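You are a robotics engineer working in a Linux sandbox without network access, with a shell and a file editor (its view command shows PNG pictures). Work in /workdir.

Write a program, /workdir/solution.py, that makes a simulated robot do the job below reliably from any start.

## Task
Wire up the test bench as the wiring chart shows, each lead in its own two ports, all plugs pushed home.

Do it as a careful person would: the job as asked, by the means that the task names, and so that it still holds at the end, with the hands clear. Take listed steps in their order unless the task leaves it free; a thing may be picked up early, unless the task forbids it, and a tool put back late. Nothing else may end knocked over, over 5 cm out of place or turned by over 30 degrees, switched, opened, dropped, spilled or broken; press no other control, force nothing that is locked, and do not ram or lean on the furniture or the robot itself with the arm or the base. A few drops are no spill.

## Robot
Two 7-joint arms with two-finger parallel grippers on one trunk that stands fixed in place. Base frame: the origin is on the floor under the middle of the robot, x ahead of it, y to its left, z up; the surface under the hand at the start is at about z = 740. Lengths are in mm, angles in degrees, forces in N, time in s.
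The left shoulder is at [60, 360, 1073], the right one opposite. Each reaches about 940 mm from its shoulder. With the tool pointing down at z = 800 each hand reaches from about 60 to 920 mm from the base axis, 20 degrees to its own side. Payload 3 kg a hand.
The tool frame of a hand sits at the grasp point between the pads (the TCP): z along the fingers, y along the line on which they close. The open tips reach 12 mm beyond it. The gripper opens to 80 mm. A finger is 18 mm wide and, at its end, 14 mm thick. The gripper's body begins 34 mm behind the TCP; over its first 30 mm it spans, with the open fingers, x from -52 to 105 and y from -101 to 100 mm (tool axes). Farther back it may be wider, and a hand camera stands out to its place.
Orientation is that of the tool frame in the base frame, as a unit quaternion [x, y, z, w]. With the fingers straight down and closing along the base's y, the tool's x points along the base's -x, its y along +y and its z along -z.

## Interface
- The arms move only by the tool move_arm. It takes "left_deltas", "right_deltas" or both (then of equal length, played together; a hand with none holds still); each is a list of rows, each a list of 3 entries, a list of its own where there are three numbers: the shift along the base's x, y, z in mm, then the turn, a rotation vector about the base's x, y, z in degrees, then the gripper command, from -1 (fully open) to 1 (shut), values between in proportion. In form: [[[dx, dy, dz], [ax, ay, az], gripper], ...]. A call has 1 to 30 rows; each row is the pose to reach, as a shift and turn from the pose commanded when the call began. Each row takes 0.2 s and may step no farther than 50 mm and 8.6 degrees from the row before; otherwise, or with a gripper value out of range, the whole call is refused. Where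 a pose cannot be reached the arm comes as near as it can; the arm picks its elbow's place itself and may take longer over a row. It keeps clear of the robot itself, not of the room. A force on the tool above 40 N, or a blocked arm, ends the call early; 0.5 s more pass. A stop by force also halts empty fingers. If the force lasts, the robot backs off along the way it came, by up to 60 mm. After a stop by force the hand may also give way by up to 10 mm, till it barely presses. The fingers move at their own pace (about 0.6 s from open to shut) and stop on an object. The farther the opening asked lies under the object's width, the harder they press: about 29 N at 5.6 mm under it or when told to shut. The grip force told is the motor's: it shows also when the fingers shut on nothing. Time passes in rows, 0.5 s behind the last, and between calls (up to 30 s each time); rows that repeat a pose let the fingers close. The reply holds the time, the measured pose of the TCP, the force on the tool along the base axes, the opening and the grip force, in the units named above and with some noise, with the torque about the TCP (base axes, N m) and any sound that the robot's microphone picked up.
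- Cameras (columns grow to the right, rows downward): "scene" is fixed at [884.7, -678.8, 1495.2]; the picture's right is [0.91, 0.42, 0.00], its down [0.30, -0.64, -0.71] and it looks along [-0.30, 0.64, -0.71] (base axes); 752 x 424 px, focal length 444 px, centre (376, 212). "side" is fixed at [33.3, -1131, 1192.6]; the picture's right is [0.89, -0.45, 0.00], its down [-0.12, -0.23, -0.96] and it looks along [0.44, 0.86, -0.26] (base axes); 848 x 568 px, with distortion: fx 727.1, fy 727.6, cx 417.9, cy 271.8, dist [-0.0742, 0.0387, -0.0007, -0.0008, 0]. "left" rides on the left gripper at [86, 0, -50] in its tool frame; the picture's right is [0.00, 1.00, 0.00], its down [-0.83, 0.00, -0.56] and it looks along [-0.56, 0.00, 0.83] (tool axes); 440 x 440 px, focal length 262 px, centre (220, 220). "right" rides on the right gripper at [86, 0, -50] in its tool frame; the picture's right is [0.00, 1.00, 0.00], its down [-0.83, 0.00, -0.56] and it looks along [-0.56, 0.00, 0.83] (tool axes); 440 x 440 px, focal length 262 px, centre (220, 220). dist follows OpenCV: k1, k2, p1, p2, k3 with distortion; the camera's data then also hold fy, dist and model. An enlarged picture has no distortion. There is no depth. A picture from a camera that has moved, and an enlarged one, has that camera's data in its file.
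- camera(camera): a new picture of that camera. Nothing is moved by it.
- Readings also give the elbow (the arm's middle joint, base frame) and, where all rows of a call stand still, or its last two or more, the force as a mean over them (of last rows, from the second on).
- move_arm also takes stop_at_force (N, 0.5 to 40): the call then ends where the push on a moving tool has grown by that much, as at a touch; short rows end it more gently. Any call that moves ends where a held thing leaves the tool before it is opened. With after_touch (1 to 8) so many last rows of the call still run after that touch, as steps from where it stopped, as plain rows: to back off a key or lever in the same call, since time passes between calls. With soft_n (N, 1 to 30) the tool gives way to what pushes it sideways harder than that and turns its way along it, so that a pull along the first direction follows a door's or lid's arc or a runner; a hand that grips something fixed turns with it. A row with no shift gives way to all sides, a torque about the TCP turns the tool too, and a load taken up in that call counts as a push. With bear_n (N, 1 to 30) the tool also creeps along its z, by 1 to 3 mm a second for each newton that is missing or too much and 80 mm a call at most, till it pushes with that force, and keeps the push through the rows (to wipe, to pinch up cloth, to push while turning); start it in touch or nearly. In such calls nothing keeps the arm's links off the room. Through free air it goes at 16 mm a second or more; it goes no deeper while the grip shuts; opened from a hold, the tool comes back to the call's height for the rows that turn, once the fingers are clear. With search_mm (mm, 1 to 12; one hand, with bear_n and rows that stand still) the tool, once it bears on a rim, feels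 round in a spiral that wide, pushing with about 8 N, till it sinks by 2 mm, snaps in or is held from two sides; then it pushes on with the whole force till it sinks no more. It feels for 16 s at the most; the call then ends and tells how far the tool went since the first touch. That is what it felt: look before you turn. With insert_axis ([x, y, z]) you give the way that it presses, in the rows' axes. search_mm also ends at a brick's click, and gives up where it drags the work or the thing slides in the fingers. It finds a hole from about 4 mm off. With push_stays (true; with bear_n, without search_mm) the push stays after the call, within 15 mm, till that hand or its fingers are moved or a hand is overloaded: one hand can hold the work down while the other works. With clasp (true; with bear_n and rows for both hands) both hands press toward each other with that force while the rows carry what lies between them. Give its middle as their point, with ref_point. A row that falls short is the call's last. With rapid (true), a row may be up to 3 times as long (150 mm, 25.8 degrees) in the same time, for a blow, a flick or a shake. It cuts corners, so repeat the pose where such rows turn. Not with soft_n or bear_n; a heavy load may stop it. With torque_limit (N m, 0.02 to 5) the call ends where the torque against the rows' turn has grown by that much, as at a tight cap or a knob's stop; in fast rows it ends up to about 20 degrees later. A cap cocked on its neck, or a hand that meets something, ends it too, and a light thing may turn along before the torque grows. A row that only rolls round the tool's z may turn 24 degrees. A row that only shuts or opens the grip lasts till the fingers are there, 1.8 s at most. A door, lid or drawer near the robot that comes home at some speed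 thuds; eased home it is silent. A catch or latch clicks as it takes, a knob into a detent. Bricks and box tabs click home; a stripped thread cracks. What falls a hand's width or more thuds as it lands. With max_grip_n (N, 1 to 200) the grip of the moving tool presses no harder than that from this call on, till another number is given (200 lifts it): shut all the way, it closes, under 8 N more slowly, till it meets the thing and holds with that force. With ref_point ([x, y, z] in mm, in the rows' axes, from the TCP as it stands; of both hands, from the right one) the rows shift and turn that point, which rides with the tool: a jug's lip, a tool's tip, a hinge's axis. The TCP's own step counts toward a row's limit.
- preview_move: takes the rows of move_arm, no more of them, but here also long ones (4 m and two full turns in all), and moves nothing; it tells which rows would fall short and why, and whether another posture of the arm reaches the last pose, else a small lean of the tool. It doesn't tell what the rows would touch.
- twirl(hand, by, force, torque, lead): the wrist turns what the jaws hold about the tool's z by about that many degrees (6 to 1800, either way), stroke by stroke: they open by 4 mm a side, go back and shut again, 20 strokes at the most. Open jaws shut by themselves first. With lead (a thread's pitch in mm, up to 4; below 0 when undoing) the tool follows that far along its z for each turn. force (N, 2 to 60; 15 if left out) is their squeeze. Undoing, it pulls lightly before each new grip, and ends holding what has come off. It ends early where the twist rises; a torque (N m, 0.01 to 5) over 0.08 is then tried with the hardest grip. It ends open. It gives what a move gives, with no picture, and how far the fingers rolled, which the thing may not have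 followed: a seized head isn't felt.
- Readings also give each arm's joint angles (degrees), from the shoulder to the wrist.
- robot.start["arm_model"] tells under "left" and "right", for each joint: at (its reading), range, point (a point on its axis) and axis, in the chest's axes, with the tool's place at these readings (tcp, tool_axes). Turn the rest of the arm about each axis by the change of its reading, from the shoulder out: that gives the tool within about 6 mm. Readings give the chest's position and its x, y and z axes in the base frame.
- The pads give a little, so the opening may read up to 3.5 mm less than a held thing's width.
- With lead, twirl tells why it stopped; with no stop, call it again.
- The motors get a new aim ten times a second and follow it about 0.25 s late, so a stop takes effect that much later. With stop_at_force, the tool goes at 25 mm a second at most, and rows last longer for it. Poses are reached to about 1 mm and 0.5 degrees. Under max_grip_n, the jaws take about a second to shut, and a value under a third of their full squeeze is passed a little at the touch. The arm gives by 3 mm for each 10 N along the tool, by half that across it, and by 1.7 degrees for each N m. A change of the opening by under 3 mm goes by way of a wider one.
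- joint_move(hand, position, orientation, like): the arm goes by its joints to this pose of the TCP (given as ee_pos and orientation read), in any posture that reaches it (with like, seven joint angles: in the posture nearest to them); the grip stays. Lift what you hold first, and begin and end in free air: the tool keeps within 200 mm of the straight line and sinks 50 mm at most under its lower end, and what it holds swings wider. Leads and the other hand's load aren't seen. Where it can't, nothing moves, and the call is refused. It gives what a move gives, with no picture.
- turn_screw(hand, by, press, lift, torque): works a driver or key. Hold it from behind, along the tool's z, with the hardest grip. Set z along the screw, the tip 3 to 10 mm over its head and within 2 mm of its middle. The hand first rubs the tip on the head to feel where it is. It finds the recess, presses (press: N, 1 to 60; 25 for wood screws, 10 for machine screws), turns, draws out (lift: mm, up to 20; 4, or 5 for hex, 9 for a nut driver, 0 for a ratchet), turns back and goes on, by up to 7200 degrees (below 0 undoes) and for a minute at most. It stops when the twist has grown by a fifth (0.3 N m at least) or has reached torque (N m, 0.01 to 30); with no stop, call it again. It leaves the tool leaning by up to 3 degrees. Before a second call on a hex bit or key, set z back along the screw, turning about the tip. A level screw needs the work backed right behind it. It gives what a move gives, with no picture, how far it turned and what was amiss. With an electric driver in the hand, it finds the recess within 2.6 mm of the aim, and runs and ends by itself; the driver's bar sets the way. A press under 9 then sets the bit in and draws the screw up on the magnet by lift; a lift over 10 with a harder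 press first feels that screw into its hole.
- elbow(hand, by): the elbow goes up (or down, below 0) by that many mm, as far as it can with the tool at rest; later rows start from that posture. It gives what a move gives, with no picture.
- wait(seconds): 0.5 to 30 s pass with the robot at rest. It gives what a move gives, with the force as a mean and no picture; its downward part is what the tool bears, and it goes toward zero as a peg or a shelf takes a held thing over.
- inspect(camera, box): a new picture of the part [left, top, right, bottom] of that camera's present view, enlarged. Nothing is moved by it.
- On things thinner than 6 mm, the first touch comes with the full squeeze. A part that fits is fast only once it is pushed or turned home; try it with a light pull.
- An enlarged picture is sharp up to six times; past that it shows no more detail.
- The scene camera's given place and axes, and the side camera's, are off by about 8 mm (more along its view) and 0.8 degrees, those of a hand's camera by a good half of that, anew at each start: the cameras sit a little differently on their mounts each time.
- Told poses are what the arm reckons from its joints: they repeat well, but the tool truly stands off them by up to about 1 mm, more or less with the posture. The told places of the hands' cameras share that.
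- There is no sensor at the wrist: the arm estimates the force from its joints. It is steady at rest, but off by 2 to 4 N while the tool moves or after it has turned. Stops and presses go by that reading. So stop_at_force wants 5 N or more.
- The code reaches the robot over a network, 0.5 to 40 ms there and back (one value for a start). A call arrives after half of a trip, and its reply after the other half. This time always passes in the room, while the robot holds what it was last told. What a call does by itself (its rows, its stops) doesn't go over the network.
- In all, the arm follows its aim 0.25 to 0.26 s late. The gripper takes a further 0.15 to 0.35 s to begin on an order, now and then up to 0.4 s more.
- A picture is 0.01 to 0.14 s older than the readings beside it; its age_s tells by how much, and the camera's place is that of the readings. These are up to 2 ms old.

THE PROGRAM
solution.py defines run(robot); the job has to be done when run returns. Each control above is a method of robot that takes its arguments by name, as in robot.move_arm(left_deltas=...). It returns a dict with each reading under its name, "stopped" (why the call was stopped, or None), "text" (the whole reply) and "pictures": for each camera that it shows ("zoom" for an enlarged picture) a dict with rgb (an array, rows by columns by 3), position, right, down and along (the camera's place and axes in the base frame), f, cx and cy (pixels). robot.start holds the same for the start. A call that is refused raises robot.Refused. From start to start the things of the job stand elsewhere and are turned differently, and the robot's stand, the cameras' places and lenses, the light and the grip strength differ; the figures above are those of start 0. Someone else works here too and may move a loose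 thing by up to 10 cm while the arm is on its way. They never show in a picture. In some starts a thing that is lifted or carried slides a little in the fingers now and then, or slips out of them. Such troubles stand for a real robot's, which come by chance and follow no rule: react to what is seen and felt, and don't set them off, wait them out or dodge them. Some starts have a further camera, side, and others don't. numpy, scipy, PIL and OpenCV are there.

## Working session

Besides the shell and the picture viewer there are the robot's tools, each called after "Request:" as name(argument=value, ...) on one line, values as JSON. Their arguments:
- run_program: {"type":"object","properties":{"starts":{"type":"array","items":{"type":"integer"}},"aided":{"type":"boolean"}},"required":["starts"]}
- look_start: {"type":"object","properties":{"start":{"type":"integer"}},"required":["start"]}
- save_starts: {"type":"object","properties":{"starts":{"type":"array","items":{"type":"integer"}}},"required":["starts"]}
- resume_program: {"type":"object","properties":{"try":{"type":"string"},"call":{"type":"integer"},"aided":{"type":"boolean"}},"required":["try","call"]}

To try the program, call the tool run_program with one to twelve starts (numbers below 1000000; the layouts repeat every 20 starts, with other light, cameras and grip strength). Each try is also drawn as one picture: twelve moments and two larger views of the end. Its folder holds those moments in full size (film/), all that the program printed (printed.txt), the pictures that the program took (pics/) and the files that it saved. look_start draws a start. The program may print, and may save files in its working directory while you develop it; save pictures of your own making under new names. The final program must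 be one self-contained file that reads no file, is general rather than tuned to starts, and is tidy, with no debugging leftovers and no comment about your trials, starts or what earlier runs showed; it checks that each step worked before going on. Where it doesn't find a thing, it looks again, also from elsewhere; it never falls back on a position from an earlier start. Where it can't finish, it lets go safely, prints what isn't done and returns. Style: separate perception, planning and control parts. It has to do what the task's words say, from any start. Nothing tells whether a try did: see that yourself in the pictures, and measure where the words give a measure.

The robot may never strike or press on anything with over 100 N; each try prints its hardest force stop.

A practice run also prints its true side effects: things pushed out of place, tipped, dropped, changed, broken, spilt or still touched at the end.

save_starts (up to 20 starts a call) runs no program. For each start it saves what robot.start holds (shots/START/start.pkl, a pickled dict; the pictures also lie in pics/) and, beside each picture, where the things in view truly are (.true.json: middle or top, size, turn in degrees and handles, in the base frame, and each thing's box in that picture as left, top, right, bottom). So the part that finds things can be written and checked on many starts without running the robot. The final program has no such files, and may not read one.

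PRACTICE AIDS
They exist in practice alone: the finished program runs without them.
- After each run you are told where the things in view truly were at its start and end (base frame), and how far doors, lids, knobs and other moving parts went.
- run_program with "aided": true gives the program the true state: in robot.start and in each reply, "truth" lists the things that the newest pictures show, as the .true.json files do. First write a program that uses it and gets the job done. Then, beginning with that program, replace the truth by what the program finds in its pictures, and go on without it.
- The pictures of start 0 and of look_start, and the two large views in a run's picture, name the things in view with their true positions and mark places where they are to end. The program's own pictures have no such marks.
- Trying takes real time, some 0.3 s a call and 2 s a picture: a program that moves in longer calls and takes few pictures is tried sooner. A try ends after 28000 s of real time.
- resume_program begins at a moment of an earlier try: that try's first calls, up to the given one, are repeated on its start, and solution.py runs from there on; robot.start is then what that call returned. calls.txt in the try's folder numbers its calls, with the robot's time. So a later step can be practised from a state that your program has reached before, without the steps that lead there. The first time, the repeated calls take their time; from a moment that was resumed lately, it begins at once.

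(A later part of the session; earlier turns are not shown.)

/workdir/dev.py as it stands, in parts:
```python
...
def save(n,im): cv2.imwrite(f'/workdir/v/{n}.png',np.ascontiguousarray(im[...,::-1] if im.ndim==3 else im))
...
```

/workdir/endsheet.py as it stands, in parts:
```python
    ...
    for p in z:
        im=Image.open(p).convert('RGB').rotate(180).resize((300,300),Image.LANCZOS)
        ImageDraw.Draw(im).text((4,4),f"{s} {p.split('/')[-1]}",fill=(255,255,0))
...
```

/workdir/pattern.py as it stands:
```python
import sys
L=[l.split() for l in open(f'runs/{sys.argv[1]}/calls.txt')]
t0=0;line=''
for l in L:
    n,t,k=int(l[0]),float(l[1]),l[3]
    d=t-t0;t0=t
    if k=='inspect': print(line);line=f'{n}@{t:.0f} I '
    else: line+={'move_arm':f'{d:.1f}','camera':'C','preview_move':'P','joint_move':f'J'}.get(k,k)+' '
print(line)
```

Request:
run_program(starts=[200,201,202,203,204,205,206,207,208,209])

```text
start 200: the program ran to its end; ended at 599 s after 346 calls; force stops 0; side effects: none; picture: runs/038_start200/film.png
truly, at the start (base frame, mm): black lead middle [535.0, 288.0, 743.0]; black plug middle [640.0, 349.0, 745.0], turned -72.0 degrees; black plug middle [656.0, 299.0, 745.0], turned -72.0 degrees; red lead middle [540.0, 157.0, 743.0]; red plug middle [660.0, 175.0, 745.0], turned -93.0 degrees; red plug middle [657.0, 124.0, 745.0], turned -93.0 degrees; blue lead middle [492.0, 3.0, 743.0]; blue plug middle [594.0, 55.0, 745.0], turned -69.0 degrees; blue plug middle [618.0, 10.0, 745.0], turned -81.0 degrees; yellow lead middle [513.0, -115.0, 744.0]; yellow plug middle [622.0, -60.0, 745.0], turned -65.0 degrees; yellow plug middle [632.0, -107.0, 745.0], turned -81.0 degrees; white lead middle [540.0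, -204.0, 743.0]; white plug middle [645.0, -172.0, 744.0], turned -95.0 degrees; white plug middle [665.0, -228.0, 743.0], turned -87.0 degrees; green lead middle [496.0, -209.0, 742.0]
truly, at the end (base frame, mm): black lead middle [591.0, 251.0, 755.0]; black plug middle [707.0, 320.0, 770.0], turned -90.0 degrees; black plug middle [708.0, 188.0, 770.0], turned -90.0 degrees; red lead middle [592.0, 208.0, 752.0]; red plug middle [708.0, 280.0, 770.0], turned -90.0 degrees; red plug middle [707.0, 150.0, 770.0], turned -90.0 degrees; blue lead middle [656.0, -23.0, 772.0]; blue plug middle [707.0, 90.0, 770.0], turned -90.0 degrees; blue plug middle [729.0, -34.0, 783.0], turned 81.0 degrees; yellow lead middle [664.0, -63.0, 772.0]; yellow plug middle [708.0, 52.0, 770.0], turned -90.0 degrees; yellow plug middle [729.0, -66.0, 783.0], turned 98.0 degrees; white lead middle [595.0, -232.0, 754.0]; white plug middle [705.0, -152.0, 770.0], turned -90.0 degrees; white plug middle [707.0, -319.0, 769.0], turned -91.0 degrees; green lead middle [598.0, -294.0, 755.0]

start 201: the program ran to its end; ended at 600 s after 339 calls; force stops 0; side effects: none; picture: runs/038_start201/film.png
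truly, at the start (base frame, mm): black lead middle [587.0, 186.0, 743.0]; black plug middle [688.0, 236.0, 745.0], turned -62.0 degrees; black plug middle [712.0, 190.0, 745.0], turned -62.0 degrees; red lead middle [522.0, 107.0, 743.0]; red plug middle [641.0, 129.0, 745.0], turned -92.0 degrees; red plug middle [640.0, 77.0, 745.0], turned -92.0 degrees; blue lead middle [577.0, -42.0, 743.0]; blue plug middle [689.0, 4.0, 745.0], turned -80.0 degrees; blue plug middle [698.0, -47.0, 745.0], turned -80.0 degrees; yellow lead middle [582.0, -174.0, 746.0]; yellow plug middle [682.0, -106.0, 745.0], turned -67.0 degrees; yellow plug middle [702.0, -154.0, 745.0], turned -67.0 degrees; white lead middle [502.0, -253.0, 743.0]; white plug middle [613.0, -214.0, 744.0], turned -86.0 degrees; white plug middle [620.0, -264.0, 744.0], turned -82.0 degrees; green lead middle [618.0, -243.0, 742.0]
truly, at the end (base frame, mm): black lead middle [645.0, 227.0, 754.0]; black plug middle [757.0, 270.0, 770.0], turned -90.0 degrees; black plug middle [757.0, 138.0, 770.0], turned -90.0 degrees; red lead middle [641.0, 165.0, 755.0]; red plug middle [757.0, 230.0, 770.0], turned -90.0 degrees; red plug middle [757.0, 100.0, 770.0], turned -90.0 degrees; blue lead middle [706.0, -73.0, 772.0]; blue plug middle [757.0, 40.0, 770.0], turned -90.0 degrees; blue plug middle [779.0, -84.0, 783.0], turned 93.0 degrees; yellow lead middle [708.0, -115.0, 774.0]; yellow plug middle [757.0, 2.0, 770.0], turned -90.0 degrees; yellow plug middle [779.0, -116.0, 783.0], turned 87.0 degrees; white lead middle [645.0, -288.0, 754.0]; white plug middle [756.0, -202.0, 770.0], turned -90.0 degrees; white plug middle [757.0, -369.0, 769.0], turned -90.0 degrees; green lead middle [648.0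, -342.0, 753.0]

start 202: the program ran to its end; ended at 684 s after 373 calls; force stops 0; side effects: none; picture: runs/038_start202/film.png
truly, at the start (base frame, mm): black lead middle [401.0, 240.0, 743.0]; black plug middle [504.0, 302.0, 745.0], turned -71.0 degrees; black plug middle [521.0, 253.0, 745.0], turned -71.0 degrees; red lead middle [464.0, 111.0, 743.0]; red plug middle [574.0, 162.0, 745.0], turned -77.0 degrees; red plug middle [586.0, 112.0, 745.0], turned -77.0 degrees; blue lead middle [445.0, 19.0, 743.0]; blue plug middle [554.0, 70.0, 745.0], turned -77.0 degrees; blue plug middle [565.0, 20.0, 745.0], turned -78.0 degrees; yellow lead middle [360.0, -96.0, 744.0]; yellow plug middle [472.0, -49.0, 745.0], turned -78.0 degrees; yellow plug middle [481.0, -99.0, 745.0], turned -80.0 degrees; white lead middle [452.0, -60.0, 743.0]; white plug middle [567.0, -34.0, 744.0], turned -89.0 degrees; white plug middle [568.0, -86.0, 743.0], turned -91.0 degrees; green lead middle [444.0, -338.0, 742.0]
truly, at the end (base frame, mm): black lead middle [492.0, 260.0, 754.0]; black plug middle [608.0, 320.0, 770.0], turned -90.0 degrees; black plug middle [608.0, 188.0, 770.0], turned -90.0 degrees; red lead middle [491.0, 218.0, 755.0]; red plug middle [607.0, 280.0, 770.0], turned -89.0 degrees; red plug middle [607.0, 150.0, 770.0], turned -90.0 degrees; blue lead middle [567.0, -28.0, 766.0]; blue plug middle [607.0, 90.0, 770.0], turned -90.0 degrees; blue plug middle [629.0, -34.0, 783.0], turned 87.0 degrees; yellow lead middle [572.0, -63.0, 776.0]; yellow plug middle [629.0, -66.0, 783.0], turned 175.0 degrees; yellow plug middle [607.0, 52.0, 770.0], turned -90.0 degrees; white lead middle [498.0, -221.0, 753.0];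 white plug middle [605.0, -152.0, 770.0], turned -90.0 degrees; white plug middle [607.0, -319.0, 769.0], turned -90.0 degrees; green lead middle [498.0, -289.0, 753.0]

start 203: the program ran to its end; ended at 756 s after 417 calls; force stops 0; side effects: none; picture: runs/038_start203/film.png
truly, at the start (base frame, mm): black lead middle [502.0, 455.0, 743.0]; black plug middle [614.0, 502.0, 745.0], turned -79.0 degrees; black plug middle [623.0, 451.0, 745.0], turned -79.0 degrees; red lead middle [568.0, 302.0, 743.0]; red plug middle [685.0, 336.0, 745.0], turned -86.0 degrees; red plug middle [688.0, 284.0, 745.0], turned -86.0 degrees; blue lead middle [523.0, 174.0, 743.0]; blue plug middle [638.0, 207.0, 745.0], turned -87.0 degrees; blue plug middle [644.0, 156.0, 746.0], turned -90.0 degrees; yellow lead middle [534.0, 144.0, 743.0]; yellow plug middle [659.0, 114.0, 745.0], turned -110.0 degrees; yellow plug middle [622.0, 71.0, 745.0], turned -117.0 degrees; white lead middle [520.0, -15.0, 742.0]; white plug middle [637.0, 1.0, 744.0], turned -95.0 degrees; white plug middle [633.0, -51.0, 743.0], turned -95.0 degrees; green lead middle [459.0, -186.0, 743.0]
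truly, at the end (base frame, mm): black lead middle [592.0, 411.0, 754.0]; black plug middle [708.0, 470.0, 770.0], turned -90.0 degrees; black plug middle [708.0, 338.0, 770.0], turned -90.0 degrees; red lead middle [591.0, 369.0, 755.0]; red plug middle [708.0, 430.0, 770.0], turned -90.0 degrees; red plug middle [708.0, 300.0, 770.0], turned -90.0 degrees; blue lead middle [656.0, 126.0, 773.0]; blue plug middle [708.0, 240.0, 770.0], turned -90.0 degrees; blue plug middle [729.0, 116.0, 783.0], turned 87.0 degrees; yellow lead middle [664.0, 86.0, 773.0]; yellow plug middle [707.0, 202.0, 770.0], turned -90.0 degrees; yellow plug middle [729.0, 84.0, 783.0], turned 96.0 degrees; white lead middle [596.0, -87.0, 755.0]; white plug middle [706.0, -2.0, 770.0], turned -90.0 degrees; white plug middle [707.0, -169.0, 768.0], turned -90.0 degrees; green lead middle [598.0, -139.0, 755.0]

start 204: the program ran to its end; ended at 640 s after 354 calls; force stops 0; side effects: none; picture: runs/038_start204/film.png
truly, at the start (base frame, mm): black lead middle [532.0, 412.0, 743.0]; black plug middle [651.0, 437.0, 745.0], turned -90.0 degrees; black plug middle [650.0, 385.0, 745.0], turned -90.0 degrees; red lead middle [592.0, 225.0, 743.0]; red plug middle [702.0, 274.0, 745.0], turned -77.0 degrees; red plug middle [714.0, 224.0, 745.0], turned -77.0 degrees; blue lead middle [607.0, 141.0, 743.0]; blue plug middle [719.0, 184.0, 745.0], turned -79.0 degrees; blue plug middle [729.0, 135.0, 745.0], turned -93.0 degrees; yellow lead middle [569.0, 31.0, 743.0]; yellow plug middle [669.0, 88.0, 745.0], turned -71.0 degrees; yellow plug middle [694.0, 43.0, 745.0], turned -81.0 degrees; white lead middle [590.0, -102.0, 742.0]; white plug middle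 [707.0, -88.0, 744.0], turned -96.0 degrees; white plug middle [702.0, -140.0, 743.0], turned -96.0 degrees; green lead middle [587.0, -273.0, 742.0]
truly, at the end (base frame, mm): black lead middle [641.0, 358.0, 755.0]; black plug middle [758.0, 420.0, 770.0], turned -90.0 degrees; black plug middle [758.0, 288.0, 770.0], turned -90.0 degrees; red lead middle [642.0, 307.0, 754.0]; red plug middle [758.0, 380.0, 770.0], turned -90.0 degrees; red plug middle [758.0, 250.0, 770.0], turned -90.0 degrees; blue lead middle [705.0, 78.0, 772.0]; blue plug middle [758.0, 190.0, 770.0], turned -90.0 degrees; blue plug middle [780.0, 66.0, 783.0], turned 87.0 degrees; yellow lead middle [713.0, 38.0, 771.0]; yellow plug middle [758.0, 152.0, 770.0], turned -90.0 degrees; yellow plug middle [780.0, 34.0, 783.0], turned 83.0 degrees; white lead middle [645.0, -133.0, 752.0]; white plug middle [756.0, -52.0, 770.0], turned -90.0 degrees; white plug middle [756.0, -220.0, 767.0], turned -90.0 degrees; green lead middle [648.0, -192.0, 754.0]

start 205: the program ran to its end; ended at 1006 s after 543 calls; force stops 0; side effects: none; picture: runs/038_start205/film.png
truly, at the start (base frame, mm): black lead middle [469.0, 226.0, 744.0]; black plug middle [566.0, 294.0, 745.0], turned -70.0 degrees; black plug middle [592.0, 247.0, 746.0], turned -69.0 degrees; red lead middle [502.0, 211.0, 744.0]; red plug middle [629.0, 191.0, 745.0], turned -108.0 degrees; red plug middle [600.0, 155.0, 745.0], turned -107.0 degrees; blue lead middle [522.0, 107.0, 743.0]; blue plug middle [643.0, 95.0, 745.0], turned -109.0 degrees; blue plug middle [626.0, 46.0, 745.0], turned -111.0 degrees; yellow lead middle [500.0, -95.0, 744.0]; yellow plug middle [604.0, -29.0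, 745.0], turned -69.0 degrees; yellow plug middle [619.0, -81.0, 745.0], turned -68.0 degrees; white lead middle [556.0, -145.0, 742.0]; white plug middle [671.0, -118.0, 744.0], turned -89.0 degrees; white plug middle [672.0, -170.0, 743.0], turned -89.0 degrees; green lead middle [525.0, -334.0, 742.0]
truly, at the end (base frame, mm): black lead middle [592.0, 261.0, 754.0]; black plug middle [708.0, 320.0, 770.0], turned -90.0 degrees; black plug middle [708.0, 188.0, 770.0], turned -90.0 degrees; red lead middle [592.0, 226.0, 755.0]; red plug middle [707.0, 280.0, 770.0], turned -89.0 degrees; red plug middle [707.0, 150.0, 770.0], turned -90.0 degrees; blue lead middle [656.0, -23.0, 772.0]; blue plug middle [708.0, 90.0, 770.0], turned -90.0 degrees; blue plug middle [730.0, -34.0, 783.0], turned 83.0 degrees; yellow lead middle [666.0, -63.0, 770.0]; yellow plug middle [708.0, 52.0, 770.0], turned -90.0 degrees; yellow plug middle [729.0, -66.0, 783.0], turned 95.0 degrees; white lead middle [595.0, -239.0, 755.0]; white plug middle [705.0, -152.0, 770.0], turned -90.0 degrees; white plug middle [707.0, -320.0, 769.0], turned -90.0 degrees; green lead middle [598.0, -288.0, 754.0]

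start 206: the program ran to its end; ended at 789 s after 431 calls; force stops 0; side effects: none; picture: runs/038_start206/film.png
truly, at the start (base frame, mm): black lead middle [467.0, 342.0, 743.0]; black plug middle [587.0, 361.0, 745.0], turned -93.0 degrees; black plug middle [584.0, 310.0, 745.0], turned -93.0 degrees; red lead middle [525.0, 238.0, 743.0]; red plug middle [643.0, 264.0, 745.0], turned -90.0 degrees; red plug middle [643.0, 213.0, 745.0], turned -90.0 degrees; blue lead middle [490.0, 74.0, 743.0]; blue plug middle [603.0, 102.0, 745.0], turned -80.0 degrees; blue plug middle [612.0, 51.0, 745.0], turned -80.0 degrees; yellow lead middle [411.0, 1.0, 743.0]; yellow plug middle [530.0, 23.0, 745.0], turned -92.0 degrees; yellow plug middle [529.0, -28.0, 745.0], turned -92.0 degrees; white lead middle [381.0, -113.0, 742.0]; white plug middle [499.0, -101.0, 744.0], turned -97.0 degrees; white plug middle [493.0, -153.0, 743.0], turned -97.0 degrees; green lead middle [546.0, -225.0, 742.0]
truly, at the end (base frame, mm): black lead middle [541.0, 308.0, 755.0]; black plug middle [657.0, 370.0, 770.0], turned -90.0 degrees; black plug middle [657.0, 238.0, 770.0], turned -90.0 degrees; red lead middle [541.0, 270.0, 754.0]; red plug middle [657.0, 330.0, 770.0], turned -90.0 degrees; red plug middle [657.0, 200.0, 770.0], turned -90.0 degrees; blue lead middle [607.0, 33.0, 765.0]; blue plug middle [657.0, 140.0, 770.0], turned -90.0 degrees; blue plug middle [679.0, 16.0, 783.0], turned 102.0 degrees; yellow lead middle [605.0, -7.0, 771.0]; yellow plug middle [657.0, 102.0, 770.0], turned -90.0 degrees; yellow plug middle [679.0, -16.0, 783.0], turned 83.0 degrees; white lead middle [544.0, -181.0, 754.0]; white plug middle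 [656.0, -102.0, 770.0], turned -90.0 degrees; white plug middle [655.0, -268.0, 768.0], turned -95.0 degrees; green lead middle [550.0, -249.0, 756.0]

start 207: the program ran to its end; ended at 648 s after 364 calls; force stops 0; side effects: none; picture: runs/038_start207/film.png
truly, at the start (base frame, mm): black lead middle [590.0, 327.0, 743.0]; black plug middle [689.0, 367.0, 745.0], turned -59.0 degrees; black plug middle [715.0, 323.0, 745.0], turned -59.0 degrees; red lead middle [540.0, 253.0, 743.0]; red plug middle [661.0, 269.0, 745.0], turned -95.0 degrees; red plug middle [656.0, 217.0, 745.0], turned -95.0 degrees; blue lead middle [548.0, 126.0, 743.0]; blue plug middle [663.0, 165.0, 745.0], turned -84.0 degrees; blue plug middle [669.0, 113.0, 745.0], turned -84.0 degrees; yellow lead middle [498.0, 59.0, 744.0]; yellow plug middle [620.0, 52.0, 745.0], turned -105.0 degrees; yellow plug middle [605.0, 3.0, 745.0], turned -106.0 degrees; white lead middle [603.0, -31.0, 742.0]; white plug middle [681.0, 60.0, 744.0], turned -94.0 degrees; white plug middle [680.0, 8.0, 743.0], turned -94.0 degrees; green lead middle [581.0, -197.0, 742.0]
truly, at the end (base frame, mm): black lead middle [599.0, 384.0, 754.0]; black plug middle [708.0, 420.0, 770.0], turned -90.0 degrees; black plug middle [708.0, 288.0, 770.0], turned -90.0 degrees; red lead middle [591.0, 319.0, 755.0]; red plug middle [708.0, 380.0, 770.0], turned -90.0 degrees; red plug middle [708.0, 250.0, 770.0], turned -90.0 degrees; blue lead middle [668.0, 72.0, 766.0]; blue plug middle [708.0, 190.0, 770.0], turned -90.0 degrees; blue plug middle [730.0, 66.0, 783.0], turned 88.0 degrees; yellow lead middle [663.0, 37.0, 772.0]; yellow plug middle [707.0, 152.0, 770.0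], turned -90.0 degrees; yellow plug middle [729.0, 34.0, 783.0], turned 87.0 degrees; white lead middle [606.0, -164.0, 758.0]; white plug middle [706.0, -52.0, 770.0], turned -90.0 degrees; white plug middle [707.0, -219.0, 769.0], turned -90.0 degrees; green lead middle [598.0, -191.0, 753.0]

start 208: the program ran to its end; ended at 748 s after 413 calls; force stops 0; side effects: none; picture: runs/038_start208/film.png
truly, at the start (base frame, mm): black lead middle [470.0, 449.0, 744.0]; black plug middle [602.0, 456.0, 745.0], turned -94.0 degrees; black plug middle [572.0, 403.0, 745.0], turned -99.0 degrees; red lead middle [478.0, 363.0, 743.0]; red plug middle [599.0, 365.0, 745.0], turned -101.0 degrees; red plug middle [589.0, 315.0, 745.0], turned -103.0 degrees; blue lead middle [524.0, 137.0, 743.0]; blue plug middle [629.0, 197.0, 745.0], turned -73.0 degrees; blue plug middle [645.0, 148.0, 745.0], turned -73.0 degrees; yellow lead middle [488.0, 56.0, 743.0]; yellow plug middle [575.0, 133.0, 745.0], turned -53.0 degrees; yellow plug middle [606.0, 92.0, 745.0], turned -53.0 degrees; white lead middle [388.0, -50.0, 742.0]; white plug middle [499.0, -11.0, 744.0], turned -84.0 degrees; white plug middle [506.0, -63.0, 743.0], turned -84.0 degrees; green lead middle [541.0, -225.0, 743.0]
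truly, at the end (base frame, mm): black lead middle [541.0, 405.0, 755.0]; black plug middle [658.0, 470.0, 770.0], turned -90.0 degrees; black plug middle [657.0, 338.0, 770.0], turned -90.0 degrees; red lead middle [542.0, 357.0, 754.0]; red plug middle [658.0, 430.0, 770.0], turned -90.0 degrees; red plug middle [658.0, 300.0, 770.0], turned -90.0 degrees; blue lead middle [615.0, 123.0, 776.0]; blue plug middle [657.0, 240.0, 770.0], turned -90.0 degrees; blue plug middle [679.0, 116.0, 783.0], turned 82.0 degrees; yellow lead middle [592.0, 106.0, 772.0]; yellow plug middle [658.0, 202.0, 770.0], turned -90.0 degrees; yellow plug middle [679.0, 84.0, 783.0], turned 84.0 degrees; white lead middle [546.0, -76.0, 752.0]; white plug middle [656.0, -2.0, 770.0], turned -90.0 degrees; white plug middle [657.0, -170.0, 768.0], turned -90.0 degrees; green lead middle [548.0, -141.0, 755.0]

start 209: the program ran to its end; ended at 577 s after 314 calls; force stops 0; side effects: none; picture: runs/038_start209/film.png
truly, at the start (base frame, mm): black lead middle [420.0, 306.0, 743.0]; black plug middle [541.0, 294.0, 745.0], turned -108.0 degrees; black plug middle [525.0, 245.0, 745.0], turned -108.0 degrees; red lead middle [436.0, 176.0, 743.0]; red plug middle [557.0, 176.0, 745.0], turned -103.0 degrees; red plug middle [546.0, 125.0, 745.0], turned -103.0 degrees; blue lead middle [414.0, -10.0, 743.0]; blue plug middle [525.0, 39.0, 745.0], turned -78.0 degrees; blue plug middle [535.0, -12.0, 745.0], turned -78.0 degrees; yellow lead middle [385.0, -95.0, 743.0]; yellow plug middle [517.0, -72.0, 745.0], turned -87.0 degrees; yellow plug middle [488.0, -111.0, 745.0], turned -82.0 degrees; white lead middle [473.0, -187.0, 742.0]; white plug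 middle [593.0, -189.0, 744.0], turned -101.0 degrees; white plug middle [579.0, -238.0, 743.0], turned -104.0 degrees; green lead middle [393.0, -283.0, 742.0]
truly, at the end (base frame, mm): black lead middle [491.0, 258.0, 754.0]; black plug middle [607.0, 320.0, 770.0], turned -90.0 degrees; black plug middle [607.0, 188.0, 770.0], turned -90.0 degrees; red lead middle [491.0, 219.0, 755.0]; red plug middle [607.0, 280.0, 770.0], turned -90.0 degrees; red plug middle [607.0, 150.0, 770.0], turned -90.0 degrees; blue lead middle [563.0, -26.0, 766.0]; blue plug middle [607.0, 90.0, 770.0], turned -90.0 degrees; blue plug middle [629.0, -34.0, 783.0], turned 82.0 degrees; yellow lead middle [565.0, -60.0, 769.0]; yellow plug middle [607.0, 52.0, 770.0], turned -90.0 degrees; yellow plug middle [629.0, -66.0, 783.0], turned 114.0 degrees; white lead middle [495.0, -231.0, 754.0]; white plug middle [606.0, -152.0, 770.0], turned -90.0 degrees; white plug middle [607.0, -319.0, 769.0], turned -90.0 degrees; green lead middle [498.0, -291.0, 754.0]
```

```bash
cd /workdir && cat > phones.py <<'EOF'
import sys, glob, json, numpy as np
from PIL import Image, ImageDraw
run=sys.argv[1]; starts=[int(s) for s in sys.argv[2].split(',')]
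ims=[]
for s in starts:
    z=sorted(glob.glob(f'runs/{run}_start{s}/pics/*_zoom.png'), key=lambda p:int(p.split('/')[-1].split('_')[0]))[-5:]
    p=min(z,key=lambda p:json.load(open(p[:-4]+'.json'))['position'][1])
    im=Image.open(p).convert('RGB').rotate(180).crop((70,165,370,255)).resize((750,225),Image.BICUBIC)
    ImageDraw.Draw(im).text((4,210),f"{s} {p.split('/')[-1]}",fill=(255,255,0)); ims.append(np.array(im))
Image.fromarray(np.vstack([np.hstack(ims[k:k+2]) for k in range(0,len(ims),2)])).save('v/a.png')
EOF
python3 phones.py 038 200,201,202,203,204,205,206,207,208,209; wc -c runs/038_*/printed.txt | tail -1; python3 pattern.py 038_start206 | tail -n +20; echo;  python3 pattern.py 038_start204 | tail -n +11
```

```text
0 total
168@285 I P 2.2 1.7 1.1 1.2 2.7 1.5 4.3 1.4 1.5 1.1 1.2 1.9 C 2.6 
184@310 I 4.1 1.7 0.7 1.0 1.3 2.2 1.9 1.1 1.2 1.1 1.9 C 4.8 3.7 
199@337 I P 2.2 1.9 1.1 1.2 2.9 1.5 3.9 1.3 1.5 1.2 1.1 1.7 C 3.2 
215@363 I 4.3 2.0 0.9 1.3 2.2 1.9 1.5 1.1 1.1 2.5 C 2.6 
228@384 I 2.8 1.8 1.1 1.3 1.6 1.7 1.1 1.2 1.1 2.1 C 3.1 
241@403 I 4.0 1.9 1.2 1.3 2.8 1.7 1.1 1.2 1.1 1.9 C 3.2 
254@425 I P 2.5 1.7 1.0 1.1 3.3 1.6 3.6 1.3 1.6 1.1 1.2 2.1 C 2.8 
270@451 I P 2.9 1.7 1.2 1.1 3.3 1.6 7.7 1.4 1.5 1.1 1.2 1.9 C 2.5 
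286@482 I P 2.9 1.7 1.2 1.1 2.9 1.6 3.5 1.3 1.7 1.1 1.0 2.3 C 2.4 
302@507 I P 2.3 1.7 0.7 1.4 1.1 3.8 1.5 7.2 1.4 1.5 1.1 1.0 1.9 C 2.6 
319@538 I 3.3 2.0 1.1 1.3 1.6 2.0 1.1 1.1 1.2 1.7 C 2.2 
332@556 I P 2.1 2.0 0.9 1.1 2.5 1.6 17.9 1.3 0.7 18.0 1.3 1.5 2.0 2.1 1.2 1.1 1.1 2.0 C 2.1 
354@620 I P 2.2 1.5 3.3 0.9 0.8 1.2 1.2 2.5 1.3 3.7 1.4 1.5 1.1 1.0 1.9 C 2.9 4.1 
374@653 I 2.9 J P 4.3 1.7 1.1 1.2 5.9 3.5 1.5 11.4 1.3 2.0 1.1 1.1 6.2 1.7 1.7 C 2.0 
395@707 I P 1.9 2.0 1.1 1.1 5.6 3.7 1.5 3.4 1.7 3.3 0.9 4.6 1.3 1.9 1.1 1.1 6.1 1.7 1.8 C 2.6 J 1.9 
420@761 I 4.1 
422@765 I 5.5 
424@770 I 4.3 3.7 
427@778 I 4.9 
429@783 I 5.1 1.1 

32@50 I 2.7 C 2.9 C 4.6 3.9 C 2.9 C 2.8 J 3.0 
45@76 I P 1.8 1.7 0.9 1.1 2.6 1.5 5.0 1.3 1.5 1.1 1.2 2.7 C 3.4 J 2.3 
63@110 I 3.3 1.9 0.7 1.1 1.3 2.4 1.9 1.5 1.1 1.2 2.0 C 3.2 
77@132 I P 2.5 1.8 1.1 1.1 2.1 1.5 9.3 1.3 1.7 1.1 1.0 2.3 C 2.5 
93@162 I 3.8 1.8 1.1 1.3 1.8 1.7 1.4 1.2 1.1 1.7 C 3.3 
106@182 I 3.6 1.7 1.1 1.3 2.4 1.7 1.1 1.1 1.2 2.5 C 3.5 
119@203 I P 2.1 1.9 1.2 1.1 2.2 1.6 4.7 1.3 2.0 1.1 1.1 2.0 C 3.2 
135@229 I P 2.5 1.7 1.1 1.2 2.5 1.6 7.9 1.3 1.8 1.1 1.0 1.9 C 5.0 4.1 
152@264 I P 2.1 2.1 0.7 1.0 1.1 2.1 1.6 3.4 1.4 1.7 1.1 1.0 1.7 C 3.4 
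169@289 I P 2.3 1.7 1.1 1.2 3.1 1.5 3.9 1.3 1.5 1.2 1.0 2.1 C 2.8 
185@315 I P 2.3 2.0 0.9 1.1 2.5 1.6 3.6 1.3 1.5 1.2 0.9 1.9 C 4.0 3.7 J 2.5 
204@351 I P 1.7 1.9 1.3 1.2 2.9 1.5 6.2 1.3 2.3 1.1 1.1 2.5 C 2.3 
220@378 I P 2.0 1.8 1.1 1.1 2.4 1.6 4.9 1.3 1.5 1.1 1.2 4.1 C 2.6 J 3.0 4.0 
239@417 I P 2.1 1.9 1.1 1.2 2.9 1.5 5.0 1.4 1.5 1.1 1.1 2.0 C 2.8 
255@443 I P 2.1 1.7 1.2 1.1 3.1 1.5 3.8 1.3 2.0 1.1 0.9 1.9 C 2.3 
271@468 I 4.0 1.8 1.6 1.3 3.0 1.9 1.4 1.1 1.2 1.7 C 2.2 
284@489 I P 2.3 2.0 1.1 1.1 3.0 1.5 4.0 1.3 1.8 1.1 0.9 1.9 C 3.8 4.4 
301@520 I 2.9 J P 4.7 1.9 1.2 1.1 5.5 3.4 1.5 4.3 1.3 1.6 1.1 1.1 5.7 1.6 1.7 C 2.3 
322@566 I P 1.7 1.9 1.1 1.2 5.9 3.3 1.5 4.4 1.3 2.0 1.1 1.1 6.1 1.7 1.8 C 1.9 J 2.6 
343@610 I 3.5 
345@614 I 5.6 
347@619 I 4.4 4.5 
350@628 I 4.8 
352@633 I 5.5 1.2 
```

View /workdir/v/a.png

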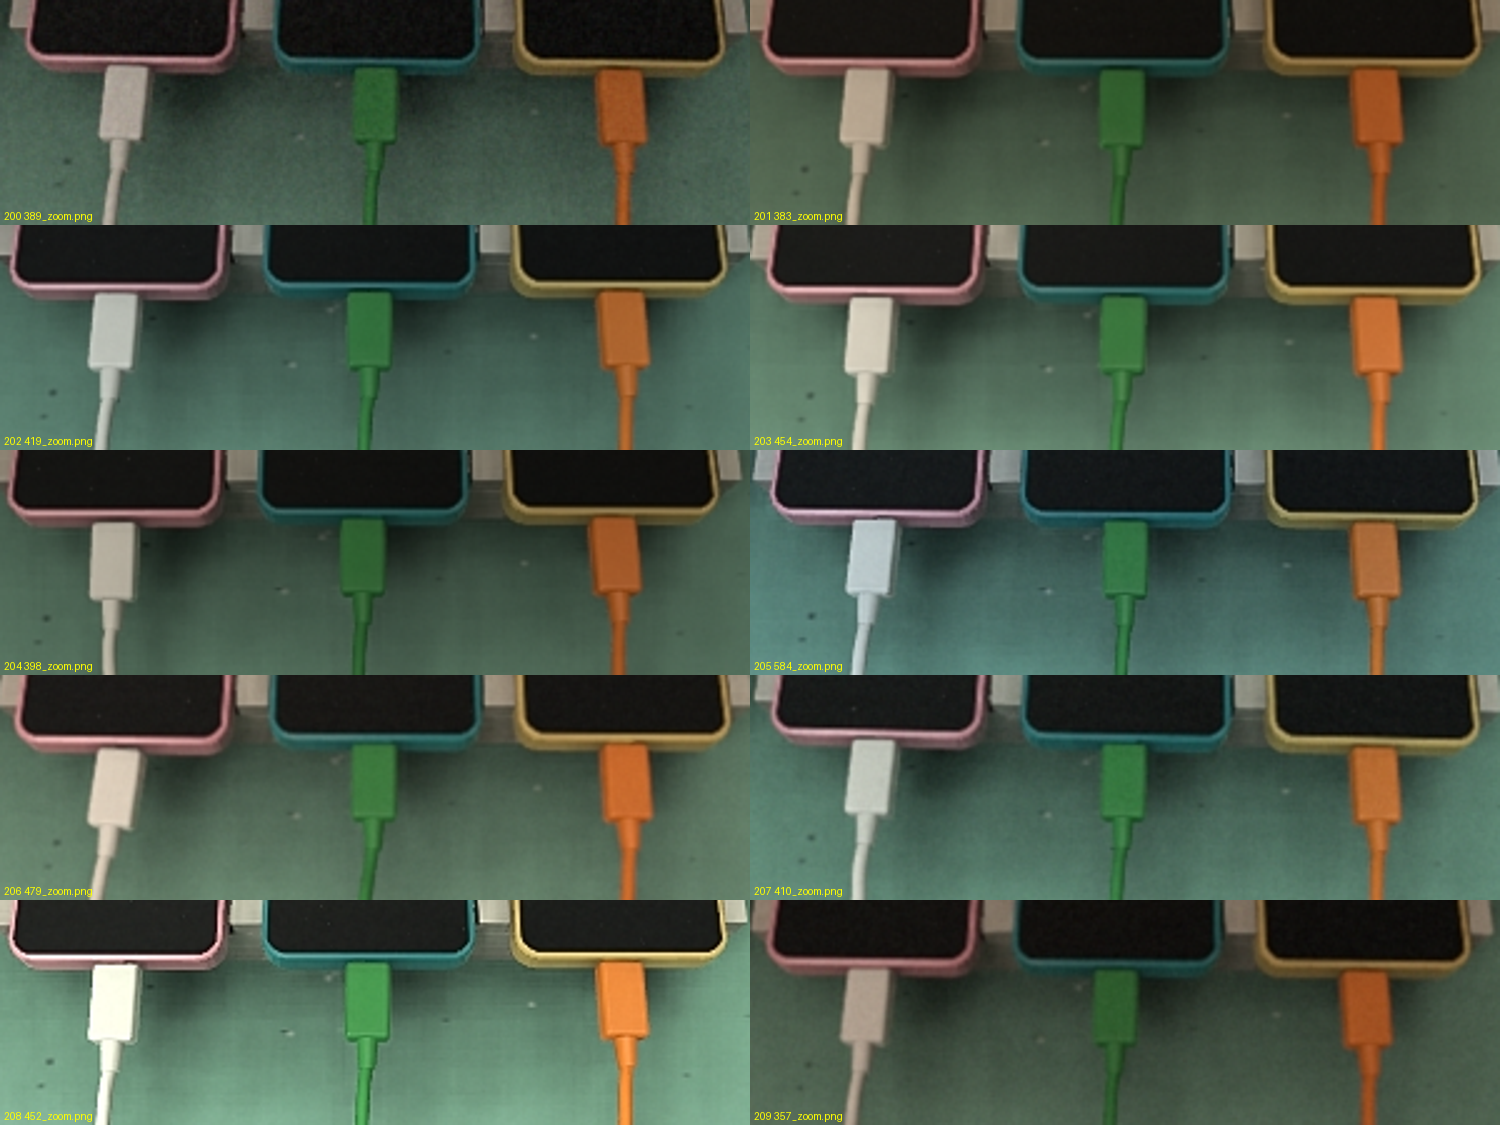

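```bash
cd /workdir && cat > retries.py <<'EOF'
import sys
for s in sys.argv[2].split(','):
    L=[l.split() for l in open(f'runs/{sys.argv[1]}_start{s}/calls.txt')]
    d=[float(b[1])-float(a[1]) for a,b in zip(L,L[1:])]
    print(s,'plugging tries',sum(l[3]=='preview_move' for l in L),'searches>15s',sum(x>15 for x in d),end='; ')
print()
EOF
python3 retries.py 038 200,201,202,203,204,205,206,207,208,209
python3 - <<'EOF'
from PIL import Image, ImageDraw
import numpy as np
ims=[]
for p in ('038_start206/pics/479','038_start204/pics/398','038_start207/pics/410'):
    im=Image.open(f'runs/{p}_zoom.png').convert('RGB').rotate(180).crop((65,20,275,240)).resize((504,528),Image.BICUBIC)
    ImageDraw.Draw(im).text((4,510),p,fill=(255,255,0));ims.append(np.array(im))
Image.fromarray(np.hstack(ims)).save('v/a.png')
EOF
sed -i 's/(300,300)/(220,220)/' endsheet.py; python3 endsheet.py 038 200,201,202,203,204 v/e1.png; python3 endsheet.py 038 205,206,207,208,209 v/e2.png; python3 -c "
from PIL import Image;import numpy as np
Image.fromarray(np.hstack([np.array(Image.open(f'v/e{k}.png'))[:,:880] for k in (1,2)])).save('v/e1.png')"
```

```text
200 plugging tries 14 searches>15s 0; 201 plugging tries 14 searches>15s 0; 202 plugging tries 14 searches>15s 0; 203 plugging tries 14 searches>15s 0; 204 plugging tries 14 searches>15s 0; 205 plugging tries 16 searches>15s 1; 206 plugging tries 15 searches>15s 2; 207 plugging tries 15 searches>15s 0; 208 plugging tries 14 searches>15s 0; 209 plugging tries 14 searches>15s 1; 
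```

View /workdir/v/a.png

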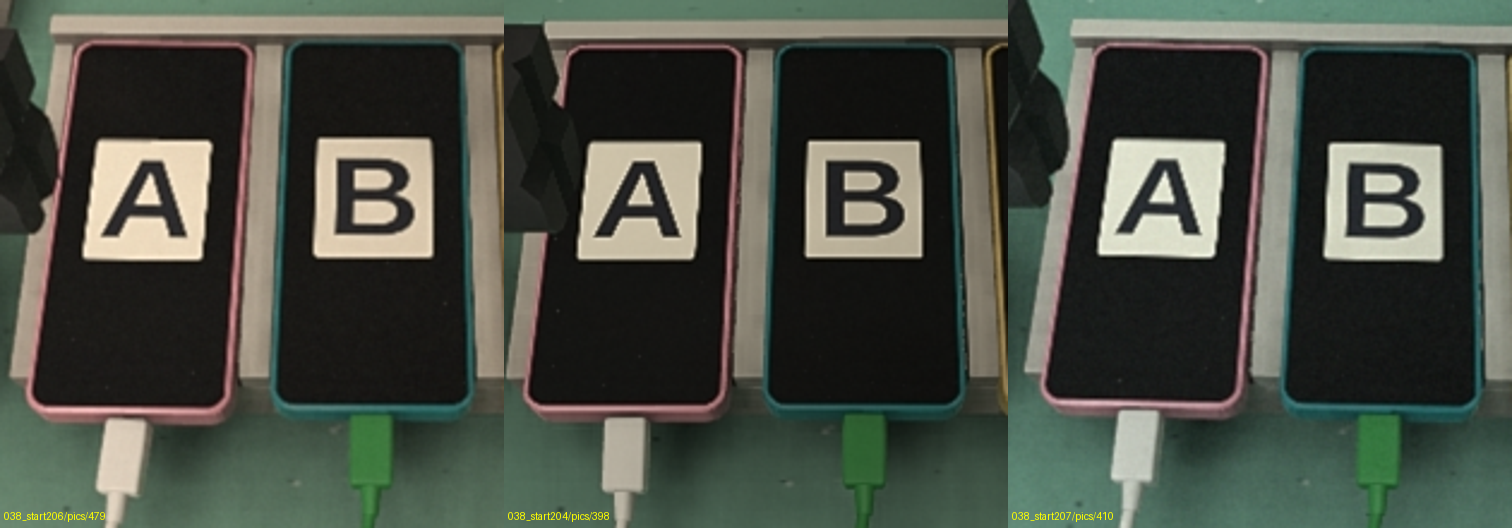

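View /workdir/v/e1.png

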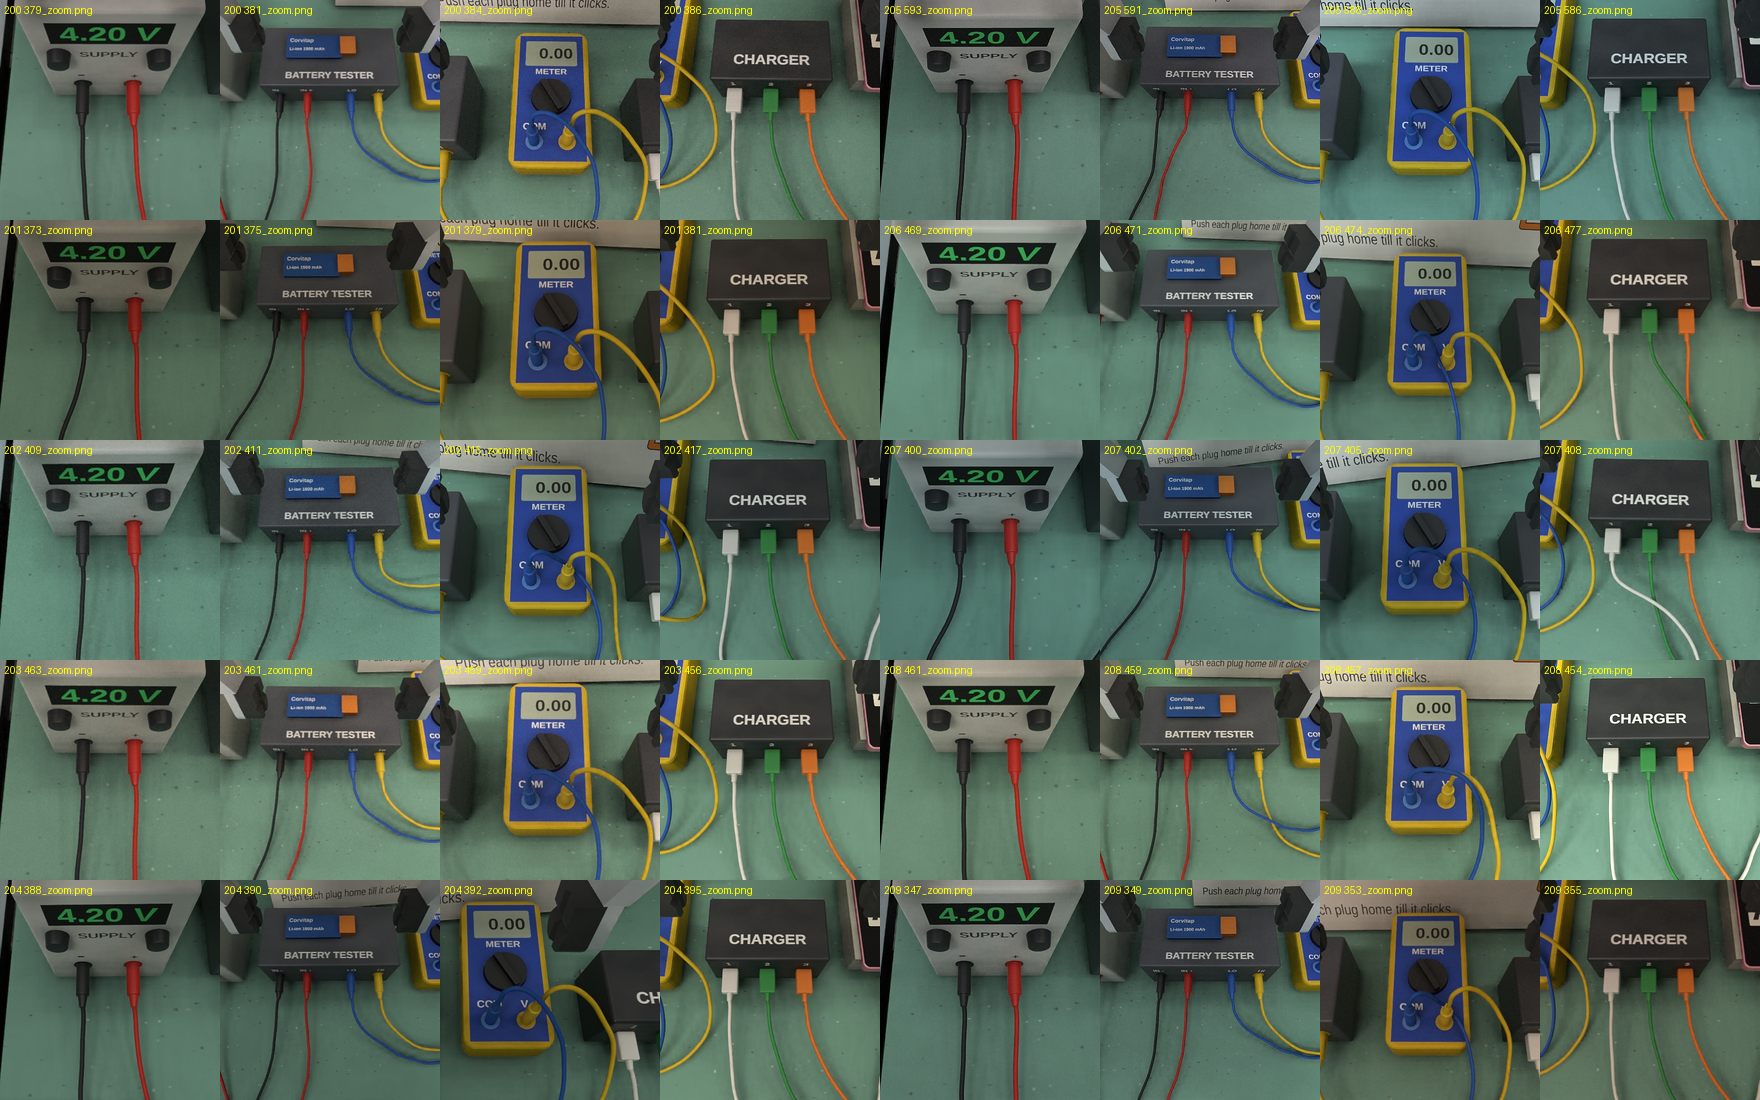

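```bash
cd /workdir && cmp solution.py /tmp/final_candidate.py && cmp solution.py runs/038_start200/solution.py && echo unchanged
```

```text
unchanged
```

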